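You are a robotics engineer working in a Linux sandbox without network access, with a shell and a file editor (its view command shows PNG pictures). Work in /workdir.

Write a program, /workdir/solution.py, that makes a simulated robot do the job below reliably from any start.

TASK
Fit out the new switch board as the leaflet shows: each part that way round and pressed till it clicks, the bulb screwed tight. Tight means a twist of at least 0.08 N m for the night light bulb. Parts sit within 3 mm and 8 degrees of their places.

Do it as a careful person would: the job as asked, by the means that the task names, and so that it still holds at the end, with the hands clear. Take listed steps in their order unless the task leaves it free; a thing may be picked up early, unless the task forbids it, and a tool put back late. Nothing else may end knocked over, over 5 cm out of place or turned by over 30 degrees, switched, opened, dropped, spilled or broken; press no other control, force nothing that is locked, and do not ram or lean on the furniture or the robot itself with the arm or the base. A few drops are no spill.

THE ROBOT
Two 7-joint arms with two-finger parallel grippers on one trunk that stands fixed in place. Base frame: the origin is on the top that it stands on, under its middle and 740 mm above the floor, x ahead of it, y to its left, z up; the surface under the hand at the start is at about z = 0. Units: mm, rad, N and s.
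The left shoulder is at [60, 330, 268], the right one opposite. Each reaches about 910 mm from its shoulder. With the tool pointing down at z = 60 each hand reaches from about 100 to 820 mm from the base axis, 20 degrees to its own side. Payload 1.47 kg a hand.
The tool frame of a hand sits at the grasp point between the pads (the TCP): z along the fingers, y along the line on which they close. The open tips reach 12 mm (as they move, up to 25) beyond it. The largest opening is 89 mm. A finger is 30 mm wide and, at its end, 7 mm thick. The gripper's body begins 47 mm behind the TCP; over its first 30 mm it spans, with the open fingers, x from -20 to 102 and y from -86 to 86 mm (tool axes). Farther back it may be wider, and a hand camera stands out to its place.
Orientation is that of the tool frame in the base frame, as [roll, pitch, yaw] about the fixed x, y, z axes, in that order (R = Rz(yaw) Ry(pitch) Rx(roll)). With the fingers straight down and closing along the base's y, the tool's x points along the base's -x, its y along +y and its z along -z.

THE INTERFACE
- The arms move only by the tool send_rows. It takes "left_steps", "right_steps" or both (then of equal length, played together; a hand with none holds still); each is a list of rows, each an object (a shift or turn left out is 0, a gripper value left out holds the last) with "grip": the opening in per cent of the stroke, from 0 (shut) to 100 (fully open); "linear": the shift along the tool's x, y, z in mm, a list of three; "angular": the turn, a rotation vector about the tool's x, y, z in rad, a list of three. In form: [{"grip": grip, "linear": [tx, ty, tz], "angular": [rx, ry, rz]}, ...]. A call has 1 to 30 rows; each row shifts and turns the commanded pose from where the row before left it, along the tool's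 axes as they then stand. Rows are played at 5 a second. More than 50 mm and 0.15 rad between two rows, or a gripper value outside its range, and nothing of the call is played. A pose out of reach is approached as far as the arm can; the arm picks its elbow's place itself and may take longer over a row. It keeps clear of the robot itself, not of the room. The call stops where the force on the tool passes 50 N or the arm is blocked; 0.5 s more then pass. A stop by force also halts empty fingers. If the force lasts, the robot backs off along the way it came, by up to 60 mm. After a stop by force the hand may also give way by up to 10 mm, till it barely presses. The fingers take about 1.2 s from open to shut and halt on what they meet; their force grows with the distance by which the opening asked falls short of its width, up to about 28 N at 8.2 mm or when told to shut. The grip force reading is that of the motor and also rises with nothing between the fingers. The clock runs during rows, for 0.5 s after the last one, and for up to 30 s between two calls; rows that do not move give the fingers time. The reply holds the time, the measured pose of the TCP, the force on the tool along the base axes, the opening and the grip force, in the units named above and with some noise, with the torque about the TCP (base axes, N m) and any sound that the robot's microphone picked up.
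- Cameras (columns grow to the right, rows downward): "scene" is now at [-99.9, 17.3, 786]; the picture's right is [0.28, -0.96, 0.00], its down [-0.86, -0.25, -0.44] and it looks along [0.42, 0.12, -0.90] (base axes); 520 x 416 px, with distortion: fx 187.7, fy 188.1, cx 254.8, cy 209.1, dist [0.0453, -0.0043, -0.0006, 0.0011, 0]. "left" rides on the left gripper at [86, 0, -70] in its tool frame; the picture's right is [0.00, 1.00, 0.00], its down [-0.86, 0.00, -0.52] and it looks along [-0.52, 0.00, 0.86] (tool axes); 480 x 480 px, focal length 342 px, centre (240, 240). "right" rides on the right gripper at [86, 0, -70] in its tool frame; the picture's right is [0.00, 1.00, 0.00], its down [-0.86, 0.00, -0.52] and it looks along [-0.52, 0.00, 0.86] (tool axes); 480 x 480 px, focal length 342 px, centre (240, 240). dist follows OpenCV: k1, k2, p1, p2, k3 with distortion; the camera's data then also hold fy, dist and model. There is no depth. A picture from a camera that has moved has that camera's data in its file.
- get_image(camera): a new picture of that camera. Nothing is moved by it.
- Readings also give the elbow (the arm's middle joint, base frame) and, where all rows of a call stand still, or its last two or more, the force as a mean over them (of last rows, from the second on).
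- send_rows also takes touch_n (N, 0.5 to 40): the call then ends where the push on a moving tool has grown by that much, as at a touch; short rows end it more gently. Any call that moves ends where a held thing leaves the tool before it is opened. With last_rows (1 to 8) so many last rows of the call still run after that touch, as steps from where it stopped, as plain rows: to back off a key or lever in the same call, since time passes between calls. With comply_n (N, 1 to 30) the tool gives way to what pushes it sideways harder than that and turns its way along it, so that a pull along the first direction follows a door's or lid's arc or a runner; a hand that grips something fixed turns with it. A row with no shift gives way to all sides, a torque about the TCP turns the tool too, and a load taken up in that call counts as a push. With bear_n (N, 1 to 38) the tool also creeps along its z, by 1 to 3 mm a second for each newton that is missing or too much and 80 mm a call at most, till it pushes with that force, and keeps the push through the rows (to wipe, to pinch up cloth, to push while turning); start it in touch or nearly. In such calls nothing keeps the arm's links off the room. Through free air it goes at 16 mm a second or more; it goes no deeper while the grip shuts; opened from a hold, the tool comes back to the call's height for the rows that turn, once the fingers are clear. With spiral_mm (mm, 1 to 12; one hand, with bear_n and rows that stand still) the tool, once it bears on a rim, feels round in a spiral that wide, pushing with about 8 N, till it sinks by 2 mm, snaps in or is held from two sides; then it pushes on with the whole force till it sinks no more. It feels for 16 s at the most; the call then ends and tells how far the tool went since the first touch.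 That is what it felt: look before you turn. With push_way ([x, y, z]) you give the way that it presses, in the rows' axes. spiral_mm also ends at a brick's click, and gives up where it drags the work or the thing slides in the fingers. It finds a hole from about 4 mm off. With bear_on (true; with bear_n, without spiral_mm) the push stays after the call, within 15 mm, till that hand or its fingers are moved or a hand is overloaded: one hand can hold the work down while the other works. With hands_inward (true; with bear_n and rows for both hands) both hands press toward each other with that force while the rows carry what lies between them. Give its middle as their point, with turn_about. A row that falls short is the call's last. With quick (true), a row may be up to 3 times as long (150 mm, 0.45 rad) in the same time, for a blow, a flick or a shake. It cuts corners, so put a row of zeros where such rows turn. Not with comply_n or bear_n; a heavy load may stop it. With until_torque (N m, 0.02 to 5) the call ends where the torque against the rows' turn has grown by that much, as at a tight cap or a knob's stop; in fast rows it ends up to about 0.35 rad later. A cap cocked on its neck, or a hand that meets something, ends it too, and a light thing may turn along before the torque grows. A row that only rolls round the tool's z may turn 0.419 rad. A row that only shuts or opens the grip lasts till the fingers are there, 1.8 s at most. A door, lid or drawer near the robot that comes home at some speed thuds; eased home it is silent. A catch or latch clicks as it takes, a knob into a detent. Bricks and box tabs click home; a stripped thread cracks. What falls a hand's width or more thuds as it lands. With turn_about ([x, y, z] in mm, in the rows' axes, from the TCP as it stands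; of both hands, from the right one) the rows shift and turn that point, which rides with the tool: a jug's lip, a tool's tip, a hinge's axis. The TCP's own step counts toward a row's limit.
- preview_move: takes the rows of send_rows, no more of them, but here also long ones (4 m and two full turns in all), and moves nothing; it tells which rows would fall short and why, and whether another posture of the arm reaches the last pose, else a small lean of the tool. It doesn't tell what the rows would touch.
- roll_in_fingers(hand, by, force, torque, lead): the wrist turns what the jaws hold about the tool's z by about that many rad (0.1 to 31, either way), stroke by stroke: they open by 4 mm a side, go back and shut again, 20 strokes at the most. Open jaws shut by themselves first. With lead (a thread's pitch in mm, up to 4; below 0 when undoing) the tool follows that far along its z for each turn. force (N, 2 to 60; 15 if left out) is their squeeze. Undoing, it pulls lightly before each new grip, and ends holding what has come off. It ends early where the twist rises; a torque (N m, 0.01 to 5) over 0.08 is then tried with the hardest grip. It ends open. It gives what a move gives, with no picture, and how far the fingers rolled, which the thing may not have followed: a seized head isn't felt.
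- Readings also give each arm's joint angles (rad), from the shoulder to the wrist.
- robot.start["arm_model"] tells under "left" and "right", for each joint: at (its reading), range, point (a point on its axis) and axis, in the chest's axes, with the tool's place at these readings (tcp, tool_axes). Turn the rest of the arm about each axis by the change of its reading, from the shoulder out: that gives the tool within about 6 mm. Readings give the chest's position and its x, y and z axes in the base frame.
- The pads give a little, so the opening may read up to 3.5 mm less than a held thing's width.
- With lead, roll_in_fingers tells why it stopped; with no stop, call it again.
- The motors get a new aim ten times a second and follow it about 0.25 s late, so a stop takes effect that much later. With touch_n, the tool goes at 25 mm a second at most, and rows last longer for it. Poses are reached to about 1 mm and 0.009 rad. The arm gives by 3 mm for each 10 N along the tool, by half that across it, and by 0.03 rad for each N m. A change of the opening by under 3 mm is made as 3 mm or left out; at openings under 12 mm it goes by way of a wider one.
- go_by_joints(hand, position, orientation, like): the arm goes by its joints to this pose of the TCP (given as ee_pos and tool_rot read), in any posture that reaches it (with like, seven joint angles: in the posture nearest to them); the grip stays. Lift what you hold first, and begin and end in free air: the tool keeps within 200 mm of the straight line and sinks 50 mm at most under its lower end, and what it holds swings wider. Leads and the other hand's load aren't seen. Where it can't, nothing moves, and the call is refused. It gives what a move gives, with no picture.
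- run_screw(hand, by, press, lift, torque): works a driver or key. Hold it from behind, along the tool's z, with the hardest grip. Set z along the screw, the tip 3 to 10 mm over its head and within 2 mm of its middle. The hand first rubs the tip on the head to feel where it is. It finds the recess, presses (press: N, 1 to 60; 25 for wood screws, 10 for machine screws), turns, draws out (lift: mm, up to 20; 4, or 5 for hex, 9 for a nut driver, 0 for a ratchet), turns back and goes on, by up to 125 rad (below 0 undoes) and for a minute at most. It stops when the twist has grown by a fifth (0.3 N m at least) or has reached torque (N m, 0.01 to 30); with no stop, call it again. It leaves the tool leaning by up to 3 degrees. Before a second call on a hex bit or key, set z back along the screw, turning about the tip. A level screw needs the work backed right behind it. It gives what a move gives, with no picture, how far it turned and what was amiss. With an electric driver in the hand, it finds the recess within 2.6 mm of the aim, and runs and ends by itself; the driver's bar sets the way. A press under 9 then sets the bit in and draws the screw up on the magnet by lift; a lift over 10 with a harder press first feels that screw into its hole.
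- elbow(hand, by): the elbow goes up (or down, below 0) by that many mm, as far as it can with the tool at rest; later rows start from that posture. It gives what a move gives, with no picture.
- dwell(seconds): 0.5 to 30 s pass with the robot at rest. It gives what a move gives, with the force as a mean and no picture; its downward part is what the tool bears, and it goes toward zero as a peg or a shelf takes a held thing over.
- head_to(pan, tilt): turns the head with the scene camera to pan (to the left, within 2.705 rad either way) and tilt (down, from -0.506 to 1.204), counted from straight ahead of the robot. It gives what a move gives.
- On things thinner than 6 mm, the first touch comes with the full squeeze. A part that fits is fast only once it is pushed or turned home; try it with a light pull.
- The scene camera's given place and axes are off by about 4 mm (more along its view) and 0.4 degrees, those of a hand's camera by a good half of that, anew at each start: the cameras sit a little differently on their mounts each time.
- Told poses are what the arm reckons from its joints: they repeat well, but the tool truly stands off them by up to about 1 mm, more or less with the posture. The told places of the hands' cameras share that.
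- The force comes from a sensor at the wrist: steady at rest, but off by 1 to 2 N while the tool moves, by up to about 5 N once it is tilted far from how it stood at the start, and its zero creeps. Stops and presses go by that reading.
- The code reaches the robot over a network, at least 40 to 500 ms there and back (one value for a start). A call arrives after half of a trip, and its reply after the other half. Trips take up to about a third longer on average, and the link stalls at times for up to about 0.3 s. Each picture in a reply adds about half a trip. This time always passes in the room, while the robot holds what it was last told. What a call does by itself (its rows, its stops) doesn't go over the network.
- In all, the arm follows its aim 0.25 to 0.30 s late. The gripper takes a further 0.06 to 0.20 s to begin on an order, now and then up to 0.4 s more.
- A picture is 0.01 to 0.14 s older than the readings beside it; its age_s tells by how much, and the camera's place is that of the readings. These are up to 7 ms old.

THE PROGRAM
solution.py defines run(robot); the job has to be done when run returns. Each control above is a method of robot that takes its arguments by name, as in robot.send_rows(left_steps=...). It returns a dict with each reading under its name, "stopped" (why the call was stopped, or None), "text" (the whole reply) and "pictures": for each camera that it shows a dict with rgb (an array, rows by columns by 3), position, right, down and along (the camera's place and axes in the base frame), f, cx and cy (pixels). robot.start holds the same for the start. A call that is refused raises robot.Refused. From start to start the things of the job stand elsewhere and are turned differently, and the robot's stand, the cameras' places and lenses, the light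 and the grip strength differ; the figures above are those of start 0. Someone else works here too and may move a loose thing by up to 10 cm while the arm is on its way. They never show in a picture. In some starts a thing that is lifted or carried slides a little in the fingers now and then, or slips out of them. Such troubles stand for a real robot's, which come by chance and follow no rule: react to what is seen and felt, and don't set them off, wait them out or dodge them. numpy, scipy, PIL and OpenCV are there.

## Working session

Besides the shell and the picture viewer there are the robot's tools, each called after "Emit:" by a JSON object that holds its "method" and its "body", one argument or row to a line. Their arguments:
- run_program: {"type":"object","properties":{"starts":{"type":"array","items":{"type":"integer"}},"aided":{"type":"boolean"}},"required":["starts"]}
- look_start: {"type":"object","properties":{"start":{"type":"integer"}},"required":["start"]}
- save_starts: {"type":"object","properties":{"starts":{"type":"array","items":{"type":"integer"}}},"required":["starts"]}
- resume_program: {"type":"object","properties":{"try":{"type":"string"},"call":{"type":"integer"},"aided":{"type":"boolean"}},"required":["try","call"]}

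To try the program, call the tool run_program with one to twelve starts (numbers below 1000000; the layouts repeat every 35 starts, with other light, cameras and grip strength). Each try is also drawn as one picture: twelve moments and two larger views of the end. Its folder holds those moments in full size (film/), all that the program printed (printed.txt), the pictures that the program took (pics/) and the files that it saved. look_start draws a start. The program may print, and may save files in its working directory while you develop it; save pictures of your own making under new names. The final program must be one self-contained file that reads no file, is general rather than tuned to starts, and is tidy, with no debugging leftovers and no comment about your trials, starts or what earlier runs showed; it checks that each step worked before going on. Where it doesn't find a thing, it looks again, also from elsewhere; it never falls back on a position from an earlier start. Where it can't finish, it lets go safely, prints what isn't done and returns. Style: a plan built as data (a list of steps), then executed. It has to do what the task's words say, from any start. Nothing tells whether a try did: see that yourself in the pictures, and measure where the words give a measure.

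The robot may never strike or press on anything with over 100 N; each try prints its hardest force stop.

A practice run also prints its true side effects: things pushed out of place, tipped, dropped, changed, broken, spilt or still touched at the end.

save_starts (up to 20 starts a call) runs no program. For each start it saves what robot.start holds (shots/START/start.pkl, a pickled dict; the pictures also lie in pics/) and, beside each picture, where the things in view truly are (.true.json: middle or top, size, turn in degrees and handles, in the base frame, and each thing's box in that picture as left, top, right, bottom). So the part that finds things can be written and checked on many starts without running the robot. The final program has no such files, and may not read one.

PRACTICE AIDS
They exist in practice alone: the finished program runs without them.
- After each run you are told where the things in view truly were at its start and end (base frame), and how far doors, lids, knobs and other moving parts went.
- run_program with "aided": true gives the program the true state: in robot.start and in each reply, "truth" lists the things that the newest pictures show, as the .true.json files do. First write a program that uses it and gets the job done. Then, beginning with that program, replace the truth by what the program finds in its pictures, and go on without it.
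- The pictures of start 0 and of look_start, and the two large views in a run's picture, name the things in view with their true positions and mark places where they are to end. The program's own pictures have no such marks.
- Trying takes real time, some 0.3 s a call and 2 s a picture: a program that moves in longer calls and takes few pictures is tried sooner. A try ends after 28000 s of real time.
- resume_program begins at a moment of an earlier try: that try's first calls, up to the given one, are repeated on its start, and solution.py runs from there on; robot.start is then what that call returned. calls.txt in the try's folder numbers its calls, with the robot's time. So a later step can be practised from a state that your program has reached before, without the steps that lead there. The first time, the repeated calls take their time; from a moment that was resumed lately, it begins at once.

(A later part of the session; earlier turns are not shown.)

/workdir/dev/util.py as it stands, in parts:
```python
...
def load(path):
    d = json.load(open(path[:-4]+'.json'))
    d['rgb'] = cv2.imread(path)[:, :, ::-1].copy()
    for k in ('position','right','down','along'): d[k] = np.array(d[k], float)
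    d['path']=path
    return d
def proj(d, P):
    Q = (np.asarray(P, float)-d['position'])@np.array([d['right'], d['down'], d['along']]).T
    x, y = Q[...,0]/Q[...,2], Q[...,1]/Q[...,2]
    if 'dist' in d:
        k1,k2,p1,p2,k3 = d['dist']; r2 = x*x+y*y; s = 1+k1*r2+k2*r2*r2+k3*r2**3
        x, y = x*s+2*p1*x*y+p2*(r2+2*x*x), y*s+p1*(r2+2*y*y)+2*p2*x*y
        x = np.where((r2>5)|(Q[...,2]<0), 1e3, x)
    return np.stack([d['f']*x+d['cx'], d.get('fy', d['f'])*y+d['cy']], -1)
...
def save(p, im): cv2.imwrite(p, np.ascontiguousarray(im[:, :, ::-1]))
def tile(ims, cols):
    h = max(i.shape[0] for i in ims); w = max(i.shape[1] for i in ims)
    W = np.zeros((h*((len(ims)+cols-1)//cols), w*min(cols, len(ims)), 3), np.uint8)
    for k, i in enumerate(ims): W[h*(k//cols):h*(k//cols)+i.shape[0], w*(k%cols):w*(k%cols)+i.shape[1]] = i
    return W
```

View /workdir/v/a.png

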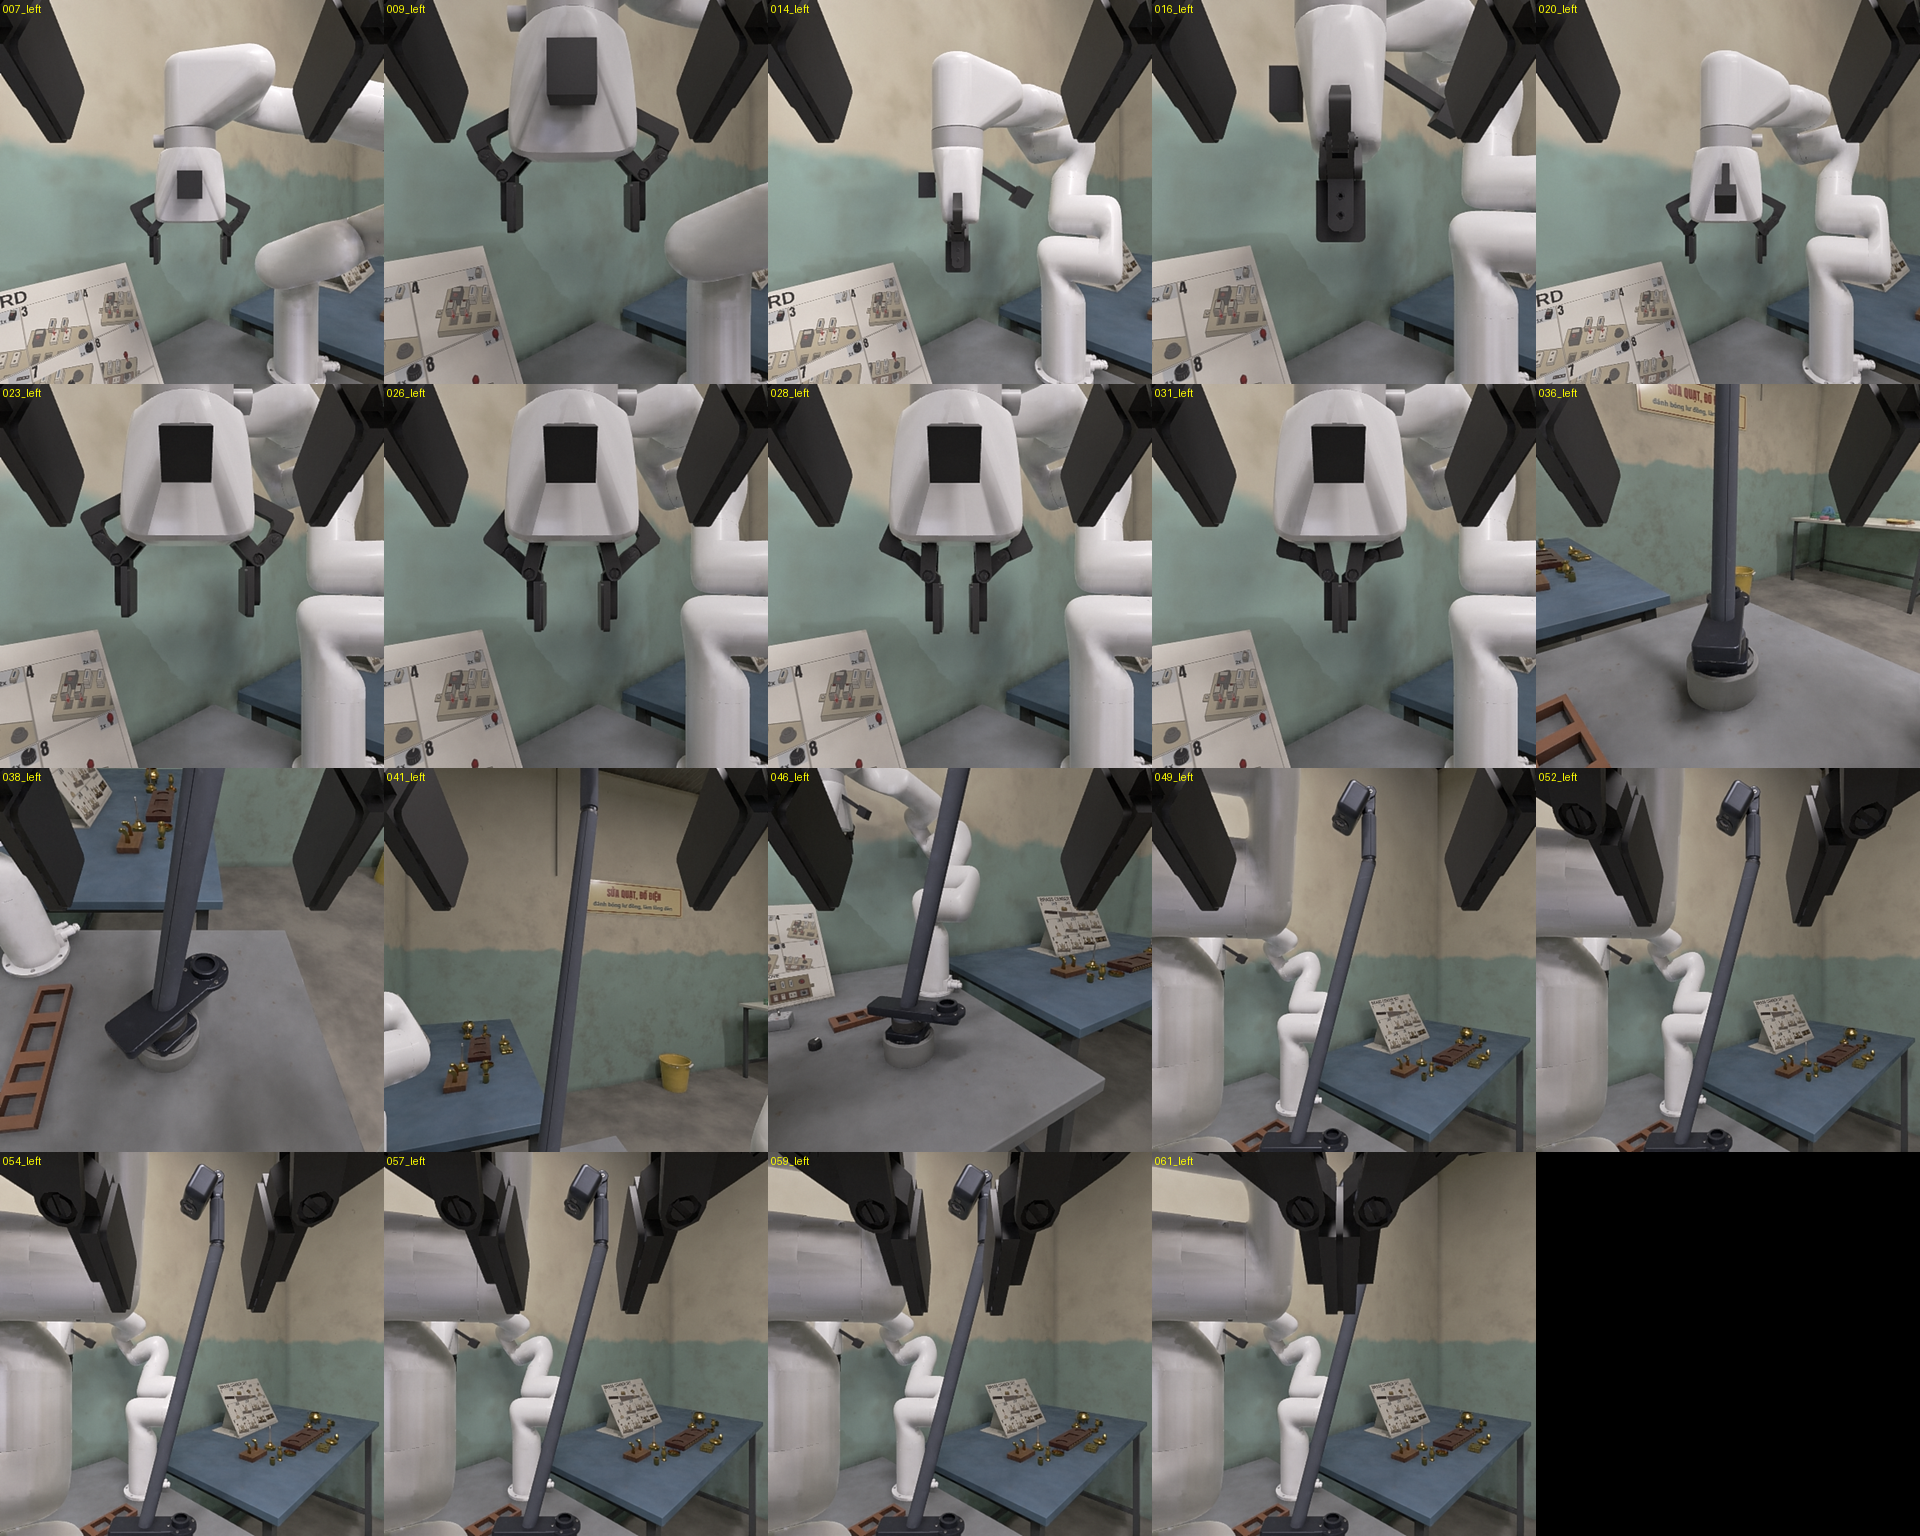

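```bash
cd /workdir/dev; cat >> util.py <<'EOF'
def plane(d, o, ex, ey, x0, x1, y0, y1, s, grid=10, gamma=1.0):
    u = x0+(np.arange(int((x1-x0)*s))+.5)/s; v = y1-(np.arange(int((y1-y0)*s))+.5)/s
    U, V = np.meshgrid(u, v)
    P = np.array(o, float)+U[...,None]*np.array(ex, float)+V[...,None]*np.array(ey, float)
    q = (proj(d, P)-0.5).astype(np.float32)
    im = cv2.remap(d['rgb'], q[...,0], q[...,1], cv2.INTER_CUBIC)
    im = (255*(im/255.)**gamma).astype(np.uint8)
    o_ = im.copy()
    for x in range(int(np.ceil(x0/grid))*grid, int(x1)+1, grid):
        cv2.line(o_, (int((x-x0)*s), 0), (int((x-x0)*s), im.shape[0]), (0,255,255) if x%(5*grid) else (255,0,0), 1)
    for y in range(int(np.ceil(y0/grid))*grid, int(y1)+1, grid):
        cv2.line(o_, (0, int((y1-y)*s)), (im.shape[1], int((y1-y)*s)), (0,255,255) if y%(5*grid) else (255,0,0), 1)
    im = cv2.addWeighted(o_, .3, im, .7, 0)
    for x in range(int(np.ceil(x0/grid/5))*grid*5, int(x1)+1, grid*5): cv2.putText(im, str(x), (int((x-x0)*s), 12), 0, .45, (255,255,0), 1)
    for y in range(int(np.ceil(y0/grid/5))*grid*5, int(y1)+1, grid*5): cv2.putText(im, str(y), (0, int((y1-y)*s)), 0, .45, (255,255,0), 1)
    return im
EOF
python3 -c "
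from util import *
L=lambda n:load(f'../runs/006_start24/pics/{n:03d}_left.png')
o=[300.3,-100,329.7]
ims=[plane(L(14),o,[-1,0,0],[0,0,1],-110,120,-30,300,2.8,gamma=.7),plane(L(20),o,[-1,0,0],[0,0,1],-110,120,-30,300,2.8,gamma=.7)]
m=tile([plane(L(49),[0,0,0],[1,0,0],[0,0,1],-250,100,0,900,1.02,grid=20),plane(L(46),[0,0,0],[1,0,0],[0,0,1],-250,100,-40,400,1.02,grid=20)],2)
x=plane(L(36),[-30,0,0],[0,1,0],[0,0,1],-175,175,-40,400,1.02,grid=20); m[460:460+x.shape[0],357:357+x.shape[1]]=x
save('../v/a.png',np.hstack([tile([i,np.zeros((924,1,3),np.uint8)],2)[:,:i.shape[1]] for i in ims+[m]]))
ims=[plane(L(n),[300.6,-88,329.8],[-1,0,0],[0,0,1],-20,90,-30,90,5,gamma=.5) for n in (23,26,28,31)]+[plane(L(16),[300.2,-50,329.6],[-1,0,0],[0,0,1],-55,55,-30,90,5,gamma=.5),plane(L(16),[300.2,-100,329.6],[-1,0,0],[0,0,1],-70,110,-30,160,3,gamma=.7)]
save('../v/b.png',tile(ims,3))
"
```

```text
(no output)
```

View /workdir/v/a.png

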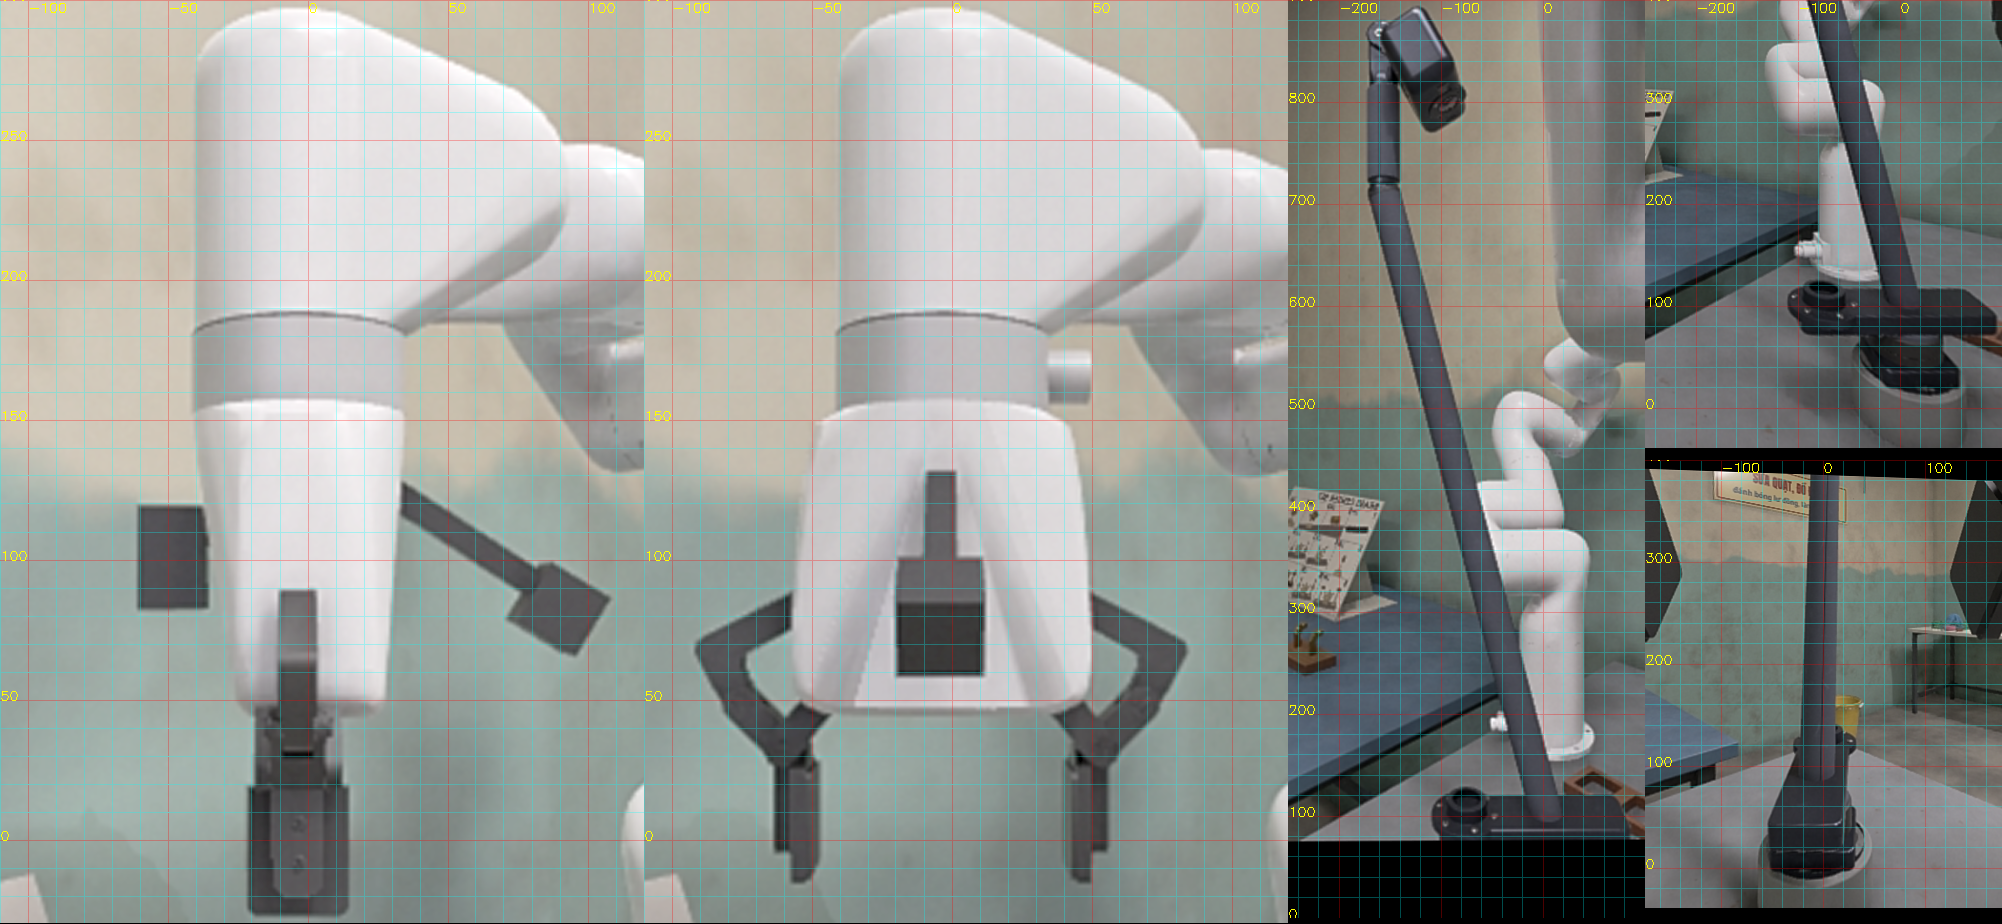

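View /workdir/v/b.png

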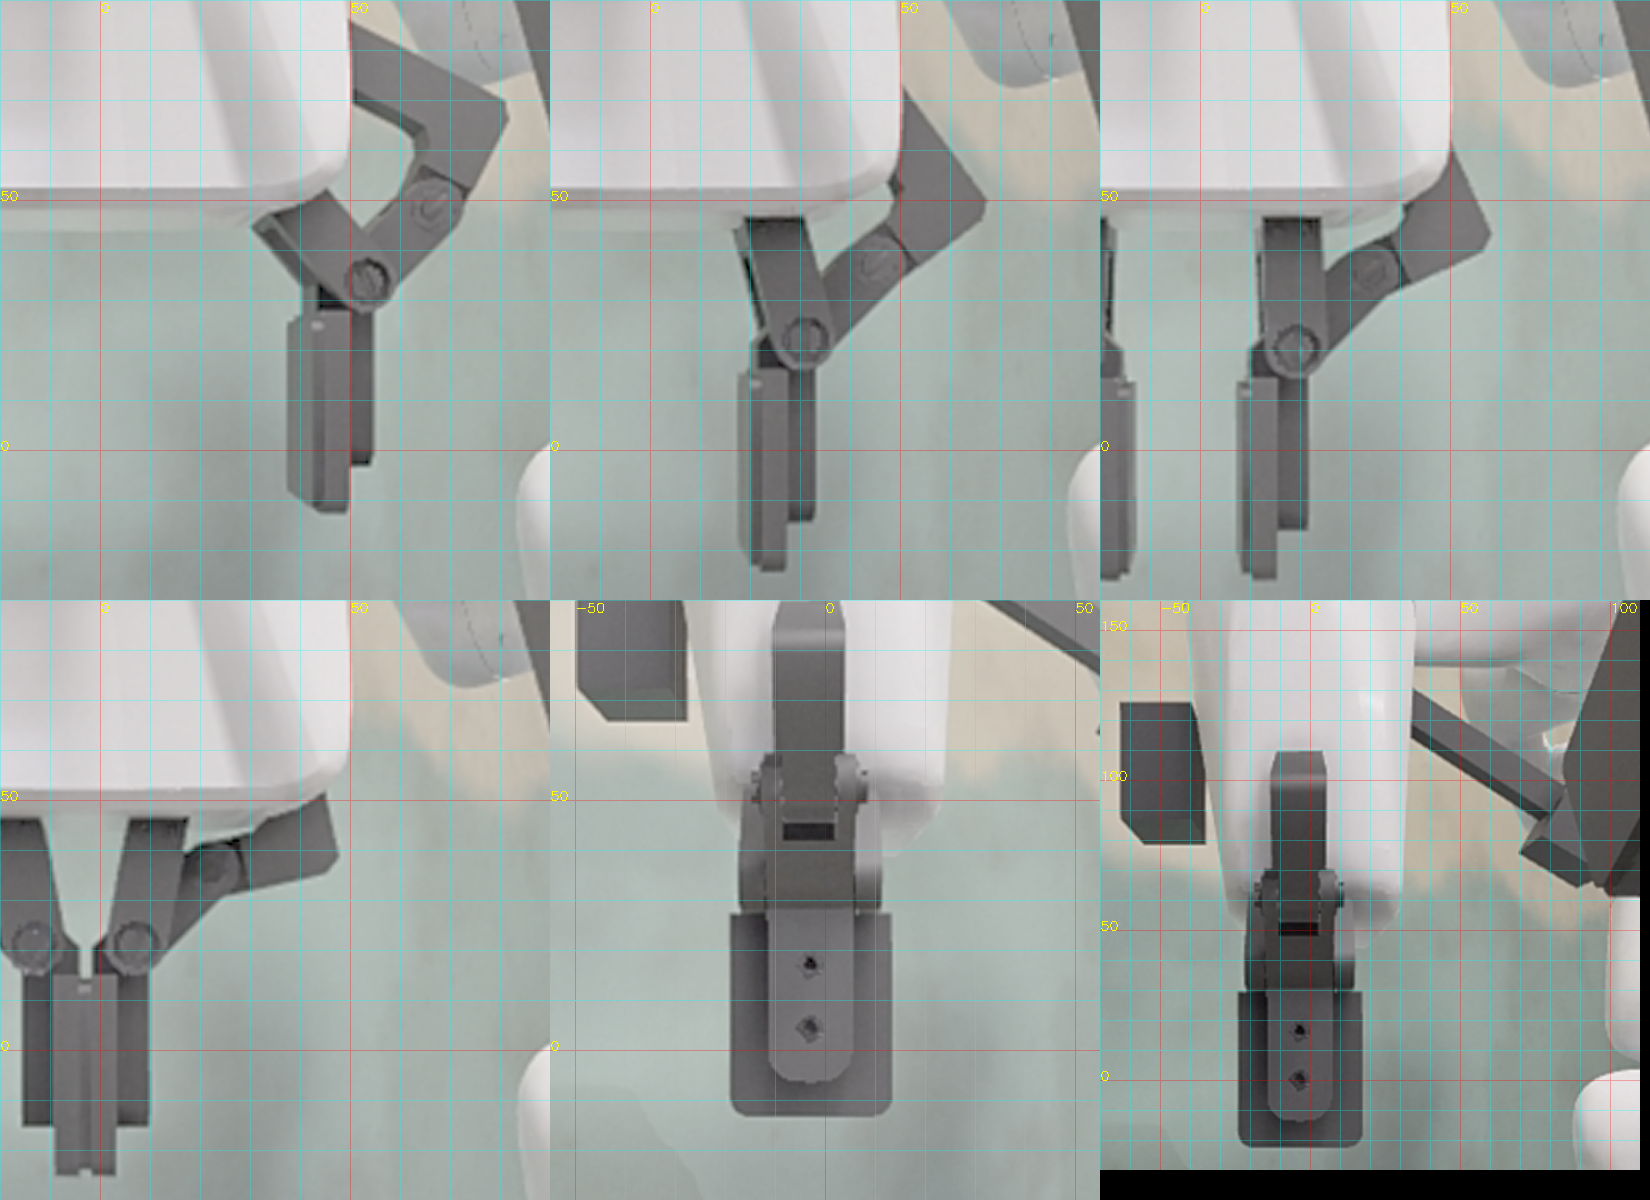

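```bash
cd /workdir; mkdir -p src; cat > src/a_head.py <<'EOF'
"""Fit out the switch board as its leaflet shows.

The job is the list PLAN at the end of this file. Things are found by fitting models of their
shapes to the pictures of the hand cameras; grips and arm postures are chosen against a model of
the room; every part is pressed home by feel and then checked by eye.

Lengths are in mm, angles in rad, forces in N. A pose is a 4 x 4 matrix.
"""
import itertools
import math
from dataclasses import dataclass, field

import cv2
import numpy as np
from scipy import ndimage
from scipy.spatial import ConvexHull
from scipy.spatial.transform import Rotation


# ---------------------------------------------------------------------------- poses

X, Y, Z = np.eye(3)


class Trouble(Exception):
    """A step did not come out as it should."""


def unit(v):
    v = np.asarray(v, float)
    return v / np.maximum(np.linalg.norm(v, axis=-1, keepdims=True), 1e-9)


def shift(x=0.0, y=0.0, z=0.0):
    T = np.eye(4)
    T[:3, 3] = x, y, z
    return T


def turn(vector):
    T = np.eye(4)
    T[:3, :3] = cv2.Rodrigues(np.asarray(vector, float))[0]
    return T


def axes(y, z, origin=(0, 0, 0)):
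    """The pose with this z axis whose y axis is nearest to the given one."""
    z = unit(z)
    y = unit(y - z * np.dot(y, z))
    T = shift(*origin)
    T[:3, :3] = np.column_stack([np.cross(y, z), y, z])
    return T


def inverse(T):
    out = np.eye(4)
    out[:3, :3] = T[:3, :3].T
    out[:3, 3] = -T[:3, 3] @ T[:3, :3]
    return out


def carry(T, points):
    return np.asarray(points, float) @ T[:3, :3].T + T[:3, 3]


def nudge(twist):
    """The pose of a shift and a rotation vector, six numbers in all."""
    return shift(*twist[:3]) @ turn(twist[3:6])


def rotation_vector(T):
    return Rotation.from_matrix(T[..., :3, :3]).as_rotvec()


def gap(A, B):
    """Distance and angle between two poses."""
    cosine = (np.sum(A[:3, :3] * B[:3, :3]) - 1) / 2
    return float(np.linalg.norm(A[:3, 3] - B[:3, 3])), math.acos(np.clip(cosine, -1, 1))


def wrap(angle):
    return (angle + np.pi) % (2 * np.pi) - np.pi


def heading(angle):
    return np.array([math.cos(angle), math.sin(angle), 0.0])


EOF
cat > dev/kin0.py <<'EOF'
exec(open('/workdir/src/a_head.py').read())
LINKS = [  # joints before it, from, to, radius
    (0, (0, 0, -250), (0, 0, -100), 50),
    (1, (0, 0, -100), (0, 0, -60), 50),
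    (1, (0, -20, 0), (0, 50, 0), 56),
    (2, (0, 95, 0), (0, 95, 110), 52),
    (2, (0, 60, 130), (0, 0, 150), 54),
    (3, (0, 0, 190), (52, 0, 293), 52),
    (4, (52, -20, 293), (52, -75, 293), 48),
    (4, (52, -80, 293), (-15, -75, 400), 48),
    (4, (-25, -40, 420), (-25, 0, 440), 48),
    (5, (-25, 0, 470), (-25, 0, 530), 46),
    (5, (-25, -40, 550), (-25, -60, 635), 42),
    (6, (-25, 0, 635), (-101, 0, 625), 44),
    (6, (-101, 0, 625), (-101, 0, 720), 42),
]
def chain(m, chest):
    T=np.eye(4); pts=[]; ax=[]
    for p,a,q in zip(m['point'],m['axis'],m['at']):
        p=np.array(p)+chest; a=unit(a)
        pts.append(carry(T,p)); ax.append(T[:3,:3]@a)
        T=T@shift(*p)@turn(-a*q)@shift(*-p)
    return np.array(pts),np.array(ax)
def frames(pts,ax,q):
    F=[np.eye(4)]
    for p,a,x in zip(pts,ax,q): F.append(F[-1]@shift(*p)@turn(a*x)@shift(*-p))
    return F
EOF
cd dev; cat > t2.py <<'EOF'
from util import *
from kin0 import *
import pickle
cols=[(255,0,0),(0,200,0),(0,0,255),(255,0,255),(0,200,200),(255,128,0),(120,0,200)]
def draw(d,st,qs,sc,crop=None):
    im=cv2.resize(d['rgb'],None,fx=sc,fy=sc,interpolation=cv2.INTER_CUBIC)
    for h,q in qs.items():
        pts,ax=chain(st['arm_model'][h],np.array([0,0,268.])); F=frames(pts,ax,q)
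        for k in range(7):
            m=np.zeros(im.shape[:2],np.uint8)
            for j,a,b,r in LINKS:
                if j!=k: continue
                for t in np.linspace(0,1,8):
                    c=carry(F[j],pts[0]+np.array(a)*(1-t)+np.array(b)*t)
                    v=unit(c-d['position']); e1=unit(np.cross(v,[.1,.2,1])); e2=np.cross(v,e1)
                    th=np.linspace(0,6.28,24)[:,None]
                    cv2.fillPoly(m,[(proj(d,c+r*(np.cos(th)*e1+np.sin(th)*e2))*sc).astype(np.int32)],1)
            cv2.drawContours(im,cv2.findContours(m,cv2.RETR_LIST,cv2.CHAIN_APPROX_NONE)[0],-1,cols[k],1)
    if crop: im=im[int(crop[1]*sc):int(crop[3]*sc),int(crop[0]*sc):int(crop[2]*sc)]
    return im
st=pickle.load(open('../shots/24/start.pkl','rb'))
L=lambda n:load(f'../runs/006_start24/pics/{n:03d}_left.png')
ims=[draw(L(7),st,{'right':[-0.766, -1.115, 0.833, 2.135, 0.761, 1.854, 1.515]},1.3)[::-1,::-1],
draw(L(14),st,{'right':[1.052, -0.513, -0.22, 2.215, -0.106, 1.429, -2.271]},1.3)[::-1,::-1],
draw(st['pictures']['scene'],st,{h:st[h+'_joint angles'] for h in ('left','right')},4,(200,90,360,245))]
for s in (2,8,33):
    st=pickle.load(open(f'../shots/{s}/start.pkl','rb'))
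    ims.append(draw(st['pictures']['scene'],st,{h:st[h+'_joint angles'] for h in ('left','right')},1.23))
save('../v/a.png',tile(ims,3))
EOF
python3 t2.py
```

```text
(no output)
```

View /workdir/v/a.png

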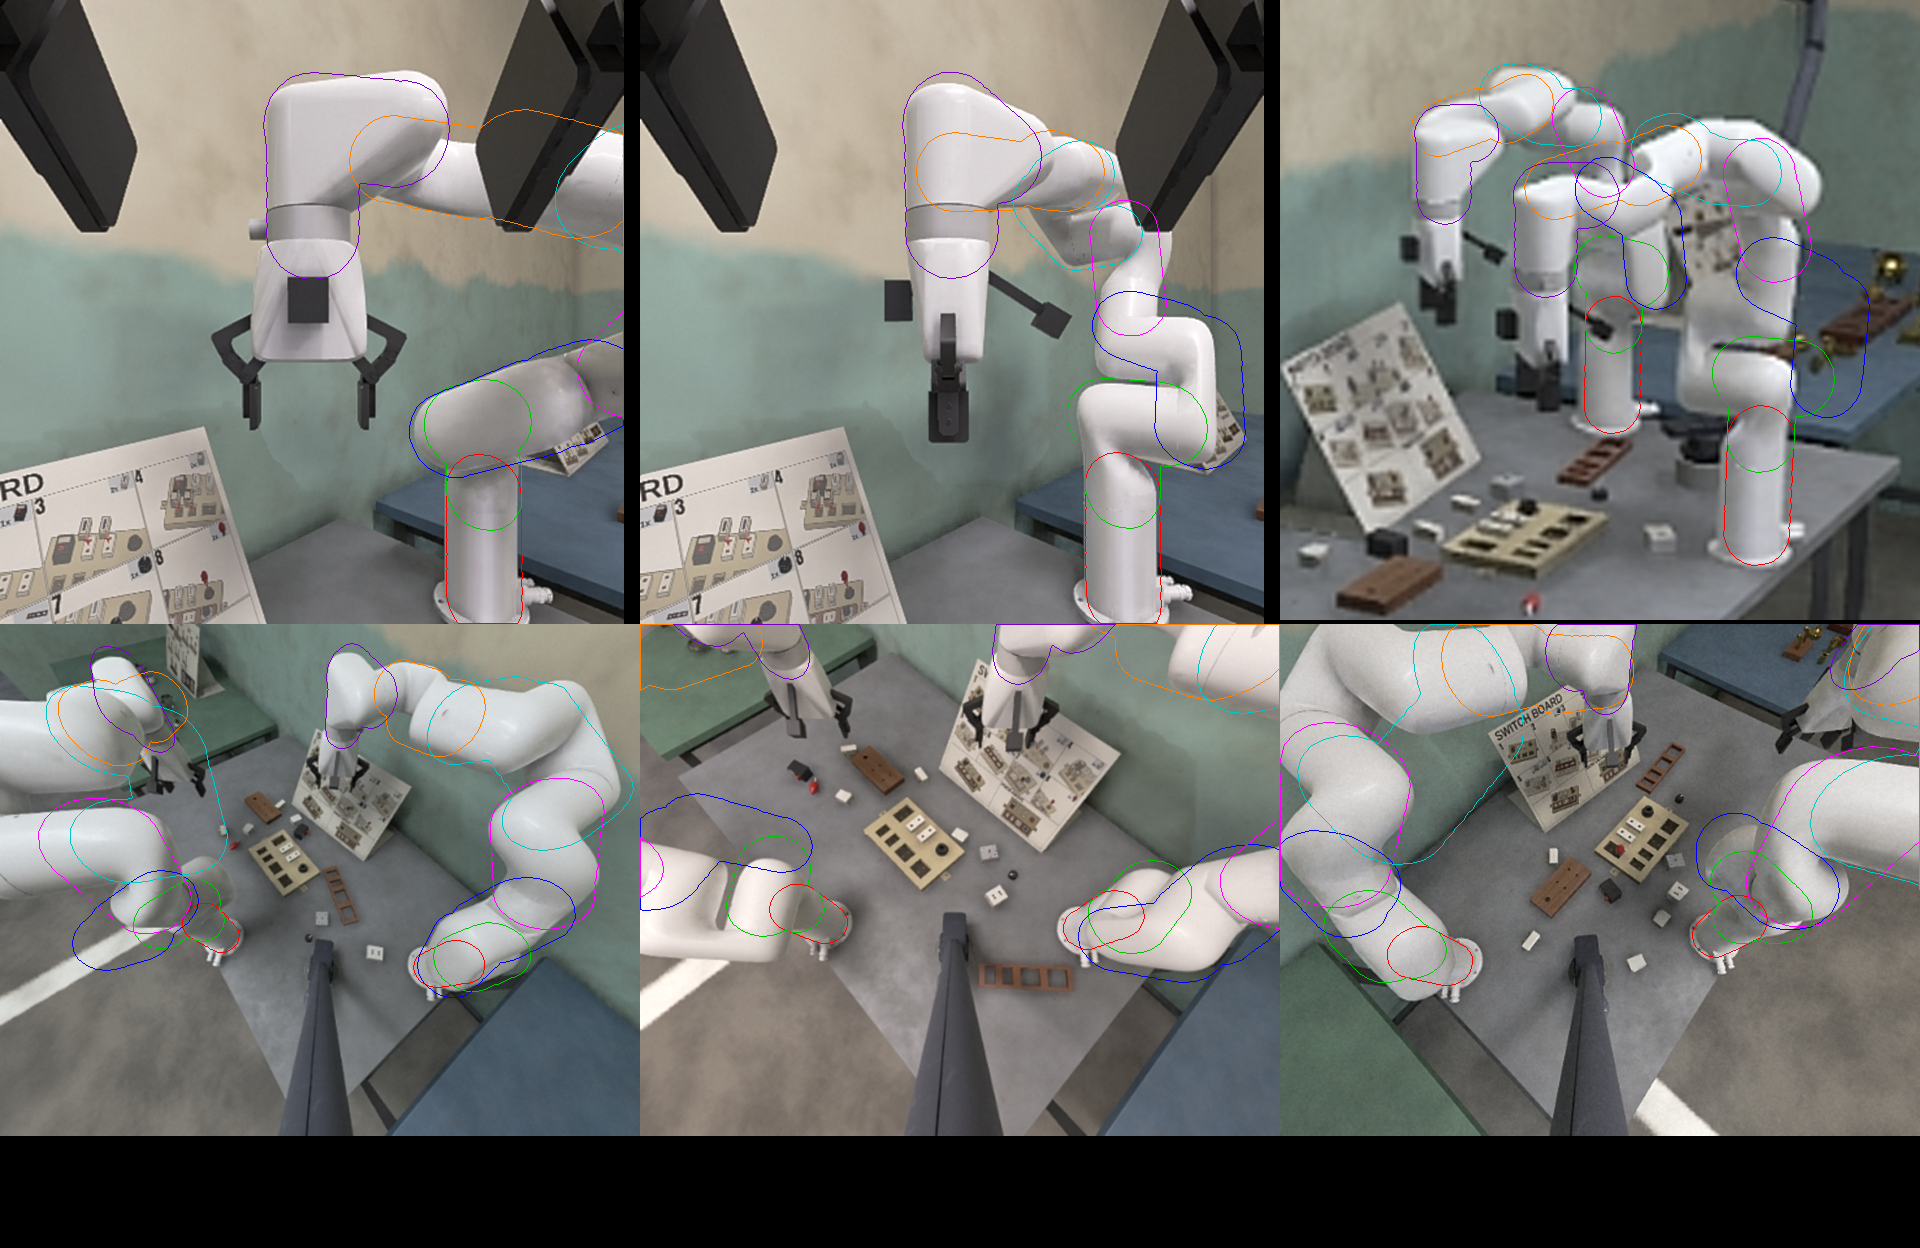

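```bash
cd /workdir/dev; python3 - <<'EOF'
s=open('kin0.py').read()
a=s.index('LINKS'); b=s.index('def chain')
s=s[:a]+'''LINKS = [
    (0, (0, 0, -250), (0, 0, -70), 48),
    (1, (0, 0, 0), (0, 70, 0), 54),
    (2, (0, 75, 0), (0, 75, 105), 52),
    (2, (0, 40, 105), (0, 0, 105), 52),
    (3, (0, 0, 150), (0, 0, 200), 48),
    (3, (20, 0, 240), (52, -10, 293), 52),
    (4, (52, 30, 293), (52, 65, 293), 52),
    (4, (26, 65, 315), (-25, 65, 360), 50),
    (4, (-25, 10, 360), (-25, 0, 410), 50),
    (5, (-25, 0, 450), (-25, 0, 520), 46),
    (5, (-25, 45, 545), (-25, 60, 635), 42),
    (6, (-25, 0, 635), (-101, 0, 625), 44),
    (6, (-101, 0, 660), (-101, 0, 720), 44),
]
'''+s[b:]
open('kin0.py','w').write(s)
s=open('t2.py').read()
s=s.replace("pts[0]+np.array(a)*(1-t)+np.array(b)*t","pts[0]+(np.array(a)*(1-t)+np.array(b)*t)*[1,ax[0][2],1]")
open('t2.py','w').write(s)
EOF
python3 t2.py
```

```text
(no output)
```

View /workdir/v/a.png

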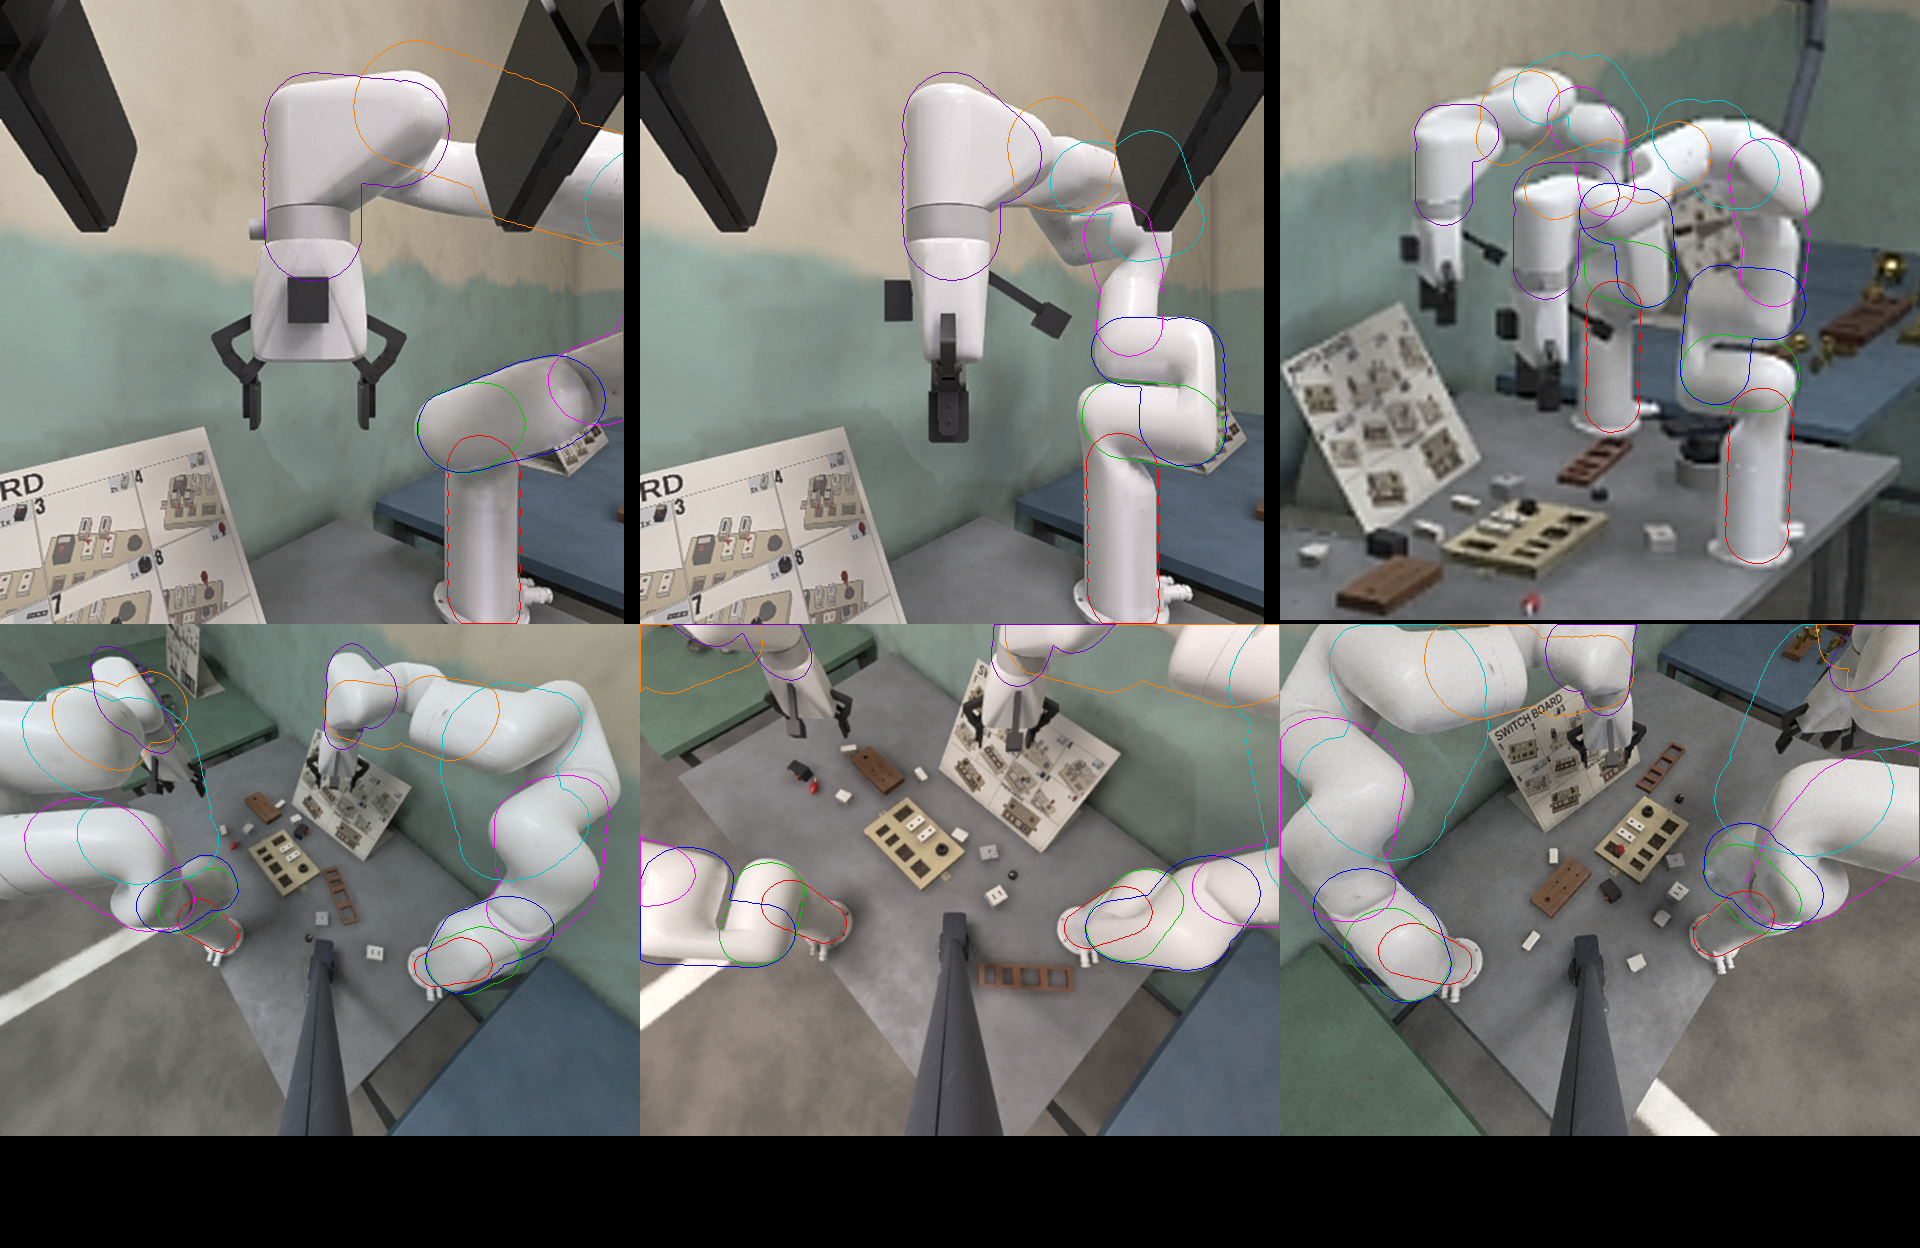

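```bash
cd /workdir/dev; cat > ba.py <<'EOF'
from util import *
exec(open('/workdir/src/a_head.py').read())
from scipy.optimize import least_squares
np.set_printoptions(precision=2, suppress=True, linewidth=160)
def campose(d):
    T=shift(*d['position']); U,_,V=np.linalg.svd(np.array([d['right'],d['down'],d['along']]).T); T[:3,:3]=U@V; return T
def pr(T,f,P):
    Q=carry(inverse(T),P); return Q[:,:2]/Q[:,2:]*f+239.5
def rectpts(cx,cy,w,h,z,n,m):
    P=[];Tg=[]
    for a,b,k in (((-1,-1),(1,-1),n),((1,-1),(1,1),m),((1,1),(-1,1),n),((-1,1),(-1,-1),m)):
        a=np.array([cx+a[0]*w/2,cy+a[1]*h/2,z]); b=np.array([cx+b[0]*w/2,cy+b[1]*h/2,z])
        t=((np.arange(k)+1)/(k+1))[:,None]; P.append(a+(b-a)*t); Tg.append(np.tile(unit(b-a),(k,1)))
    return np.vstack(P),np.vstack(Tg)
def circpts(cx,cy,r,z,n):
    t=np.arange(n)*2*np.pi/n
    return np.c_[cx+r*np.cos(t),cy+r*np.sin(t),z+0*t],np.c_[-np.sin(t),np.cos(t),0*t]
def edges(im,uv,nr,reach):
    off=np.arange(-reach-1,reach+1.01,.5)
    q=(uv[:,None]+nr[:,None]*off[:,None]).astype(np.float32)
    prof=cv2.remap(im,q[...,0],q[...,1],cv2.INTER_CUBIC)
    g=prof[:,2:]-prof[:,:-2]; s=np.linalg.norm(g,axis=-1)
    peak=(s[:,1:-1]>=s[:,2:])&(s[:,1:-1]>=s[:,:-2])
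    k=np.argmax(peak*s[:,1:-1]*np.exp(-.5*(off[2:-2]/(.7*reach))**2),1)+1
    i=np.arange(len(k)); a,b,c=s[i,k-1],s[i,k],s[i,k+1]
    return off[k+1]+.5*np.clip(.5*(a-c)/(a-2*b+c-1e-6),-1,1), b*peak[i,k-1], np.sign(g[i,k].sum(-1))
def adjust(ds,G,model,fixed,reaches,vis=None,out='../v/a.png',thr=8,sc=2,cols=2,wob=.4,crop=False):
    names=[k for k in G if k not in fixed]
    W=np.zeros((len(ds),3))
    for d in ds:
        d['T']=campose(d); d['im']=cv2.GaussianBlur(d['rgb'].astype(np.float32),(0,0),.6)
    def cam(G,d,w): return shift(*w)@d['T']@nudge([G['c0'],G['c1'],G['c2'],G['c3']/1000,G['c4']/1000,G['c5']/1000])
    for reach in reaches:
        obs=[]
        for d,w in zip(ds,W):
            T=cam(G,d,w); P,Tg=model(G,d['position']); f=d['f']+G['df']; uv=pr(T,f,P); t=unit(pr(T,f,P+Tg*.1)-uv); nr=np.c_[-t[:,1],t[:,0]]
            e,s,sg=edges(d['im'],uv,nr,reach)
            ok=(s>thr)&(uv>4).all(1)&(uv<475).all(1)&~((uv[:,1]>280)&(abs(uv[:,0]-240)>115))
            if vis: ok&=vis(G,P,T[:3,3])
            obs.append((ok,(uv+nr*e[:,None])[ok],nr[ok],sg[ok]))
        def res(x):
            g=dict(G,**dict(zip(names,x))); Wx=x[len(names):].reshape(-1,3)
            r=[((pr(cam(g,d,w),d['f']+g['df'],model(g,d['position'])[0][o[0]])-o[1])*o[2]).sum(1)+g['bias']*o[3] for d,w,o in zip(ds,Wx,obs)]
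            return np.concatenate(r+[np.repeat(Wx.ravel()/wob*.1,16),.01*(x[:len(names)]-x0[:len(names)])])
        x0=np.r_[[G[k] for k in names],W.ravel()]
        S=least_squares(res,x0,loss='cauchy',f_scale=max(.25,reach/8),max_nfev=8)
        G.update(zip(names,S.x)); W=S.x[len(names):].reshape(-1,3)
    print('mad',np.median(abs(S.fun[:sum(len(o[1]) for o in obs)]))); print({k:round(float(G[k]),2) for k in names}); print(W.T)
    ims=[]
    for d,w,o in zip(ds,W,obs):
        im=cv2.resize(d['rgb'],None,fx=sc,fy=sc,interpolation=cv2.INTER_CUBIC)
        U=(pr(cam(G,d,w),d['f']+G['df'],model(G,d['position'])[0][o[0]])+.5)*sc
        for u in U: cv2.circle(im,tuple(u.astype(int)),1,(0,255,0),-1)
        if crop and len(U):
            c=(U.min(0)+U.max(0))/2; im=cv2.getRectSubPix(im,(crop,crop),tuple(np.round(c)+.5))
        ims.append(im)
    save(out,tile(ims,cols))
    return G
CAM=dict(c0=0,c1=0,c2=0,c3=0,c4=0,c5=0,df=0,bias=0)
EOF
cat > t3.py <<'EOF'
from ba import *
ds=[load(f'../runs/005_start0/pics/{n:03d}_left.png') for n in (7,9,12,14,17,113)]
G=dict(CAM,x=369.,y=197.,yaw=-135.1,W=250,H=165,z=18,bx=-88,by=38,bw=34.8,bh=56.8,my=-42,mh=40.8,s1=-85,s2=-43,sw=24.8,m1=12,m2=78,mw=46.8,f1=-33,f2=14,fy=38,fw=24,fh=54,fz=32,hd=14,hw=6.5,lx=76,ly=38,lr=18.5,lz=21,tr=13,tz=35,hr=6.6)
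def B(G): return shift(G['x'],G['y'],0)@turn(Z*np.radians(G['yaw']))
def model(G,eye=None):
    L=[rectpts(0,0,G['W'],G['H'],G['z'],40,30),rectpts(G['bx'],G['by'],G['bw'],G['bh'],G['z'],8,12)]
    L+=[rectpts(G[k],G['my'],G[w],G['mh'],G['z'],7,9) for k,w in (('s1','sw'),('s2','sw'),('m1','mw'),('m2','mw'))]
    for k in ('f1','f2'):
        L+=[rectpts(G[k],G['fy'],G['fw'],G['fh'],G['fz'],6,12)]+[rectpts(G[k],G['fy']+s*G['hd'],G['hw'],G['hw'],G['fz'],2,2) for s in (-1,1)]
    L+=[circpts(G['lx'],G['ly'],G['lr'],G['lz'],30),circpts(G['lx'],G['ly'],G['tr'],G['tz'],24),circpts(G['lx'],G['ly'],G['hr'],G['tz'],16)]
    T=B(G); return carry(T,np.vstack([l[0] for l in L])),np.vstack([l[1] for l in L])@T[:3,:3].T
G=adjust(ds,G,model,[k for k in G if k not in ('x','y','yaw','z','c0','c1','c2','c3','c4','c5')],(8,5,3))
G=adjust(ds,G,model,['df','bias'],(3,2,1.5),sc=1.4,cols=3)
G=adjust(ds,G,model,[],(2,1.5),sc=1.4,cols=3)
EOF
time python3 t3.py
```

```text
mad 0.22126766842236467
{'c0': -1.58, 'c1': 1.65, 'c2': -0.58, 'c3': -2.16, 'c4': -1.63, 'c5': -5.61, 'x': 371.54, 'y': 194.18, 'yaw': -134.83, 'z': 18.12}
[[ 1.13 -0.16 -0.38 -0.02  0.01 -0.2 ]
 [-0.26 -0.04 -0.09  0.15  0.1   0.14]
 [-0.34  0.32 -0.04  0.18 -0.32 -0.31]]
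mad 0.13274177118668218
{'c0': -1.17, 'c1': 2.52, 'c2': -2.63, 'c3': -3.42, 'c4': -3.05, 'c5': -4.85, 'x': 371.8, 'y': 193.91, 'yaw': -134.92, 'W': 249.9, 'H': 165.08, 'z': 20.56, 'bx': -88.06, 'by': 37.48, 'bw': 34.63, 'bh': 56.53, 'my': -42.45, 'mh': 40.7, 's1': -85.03, 's2': -43.06, 'sw': 24.72, 'm1': 11.95, 'm2': 78.0, 'mw': 46.69, 'f1': -33.08, 'f2': 13.86, 'fy': 37.54, 'fw': 24.05, 'fh': 54.16, 'fz': 34.52, 'hd': 14.01, 'hw': 6.21, 'lx': 77.88, 'ly': 37.65, 'lr': 18.86, 'lz': 22.33, 'tr': 13.93, 'tz': 38.23, 'hr': 6.21}
[[ 0.09  0.05 -0.12  0.02  0.04 -0.04]
 [ 0.1  -0.17 -0.15 -0.09  0.11  0.2 ]
 [ 0.01  0.41  0.07  0.15 -0.35 -0.28]]
mad 0.12786372304322002
{'c0': -1.11, 'c1': 2.39, 'c2': -2.79, 'c3': -4.02, 'c4': -3.27, 'c5': -4.46, 'df': 0.18, 'bias': -0.24, 'x': 371.78, 'y': 193.92, 'yaw': -134.95, 'W': 249.57, 'H': 164.72, 'z': 20.59, 'bx': -88.08, 'by': 37.51, 'bw': 35.02, 'bh': 56.99, 'my': -42.43, 'mh': 41.08, 's1': -85.03, 's2': -43.07, 'sw': 25.09, 'm1': 11.94, 'm2': 78.0, 'mw': 47.06, 'f1': -33.09, 'f2': 13.87, 'fy': 37.56, 'fw': 23.69, 'fh': 53.78, 'fz': 34.58, 'hd': 14.02, 'hw': 6.59, 'lx': 77.94, 'ly': 37.68, 'lr': 18.93, 'lz': 21.89, 'tr': 13.94, 'tz': 38.57, 'hr': 6.28}
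[[ 0.06  0.03 -0.12  0.02  0.05 -0.04]
 [ 0.11 -0.18 -0.15 -0.12  0.12  0.23]
 [ 0.05  0.43  0.06  0.15 -0.33 -0.35]]
real	0m18.286s
user	0m21.992s
sys	0m0.264s
```

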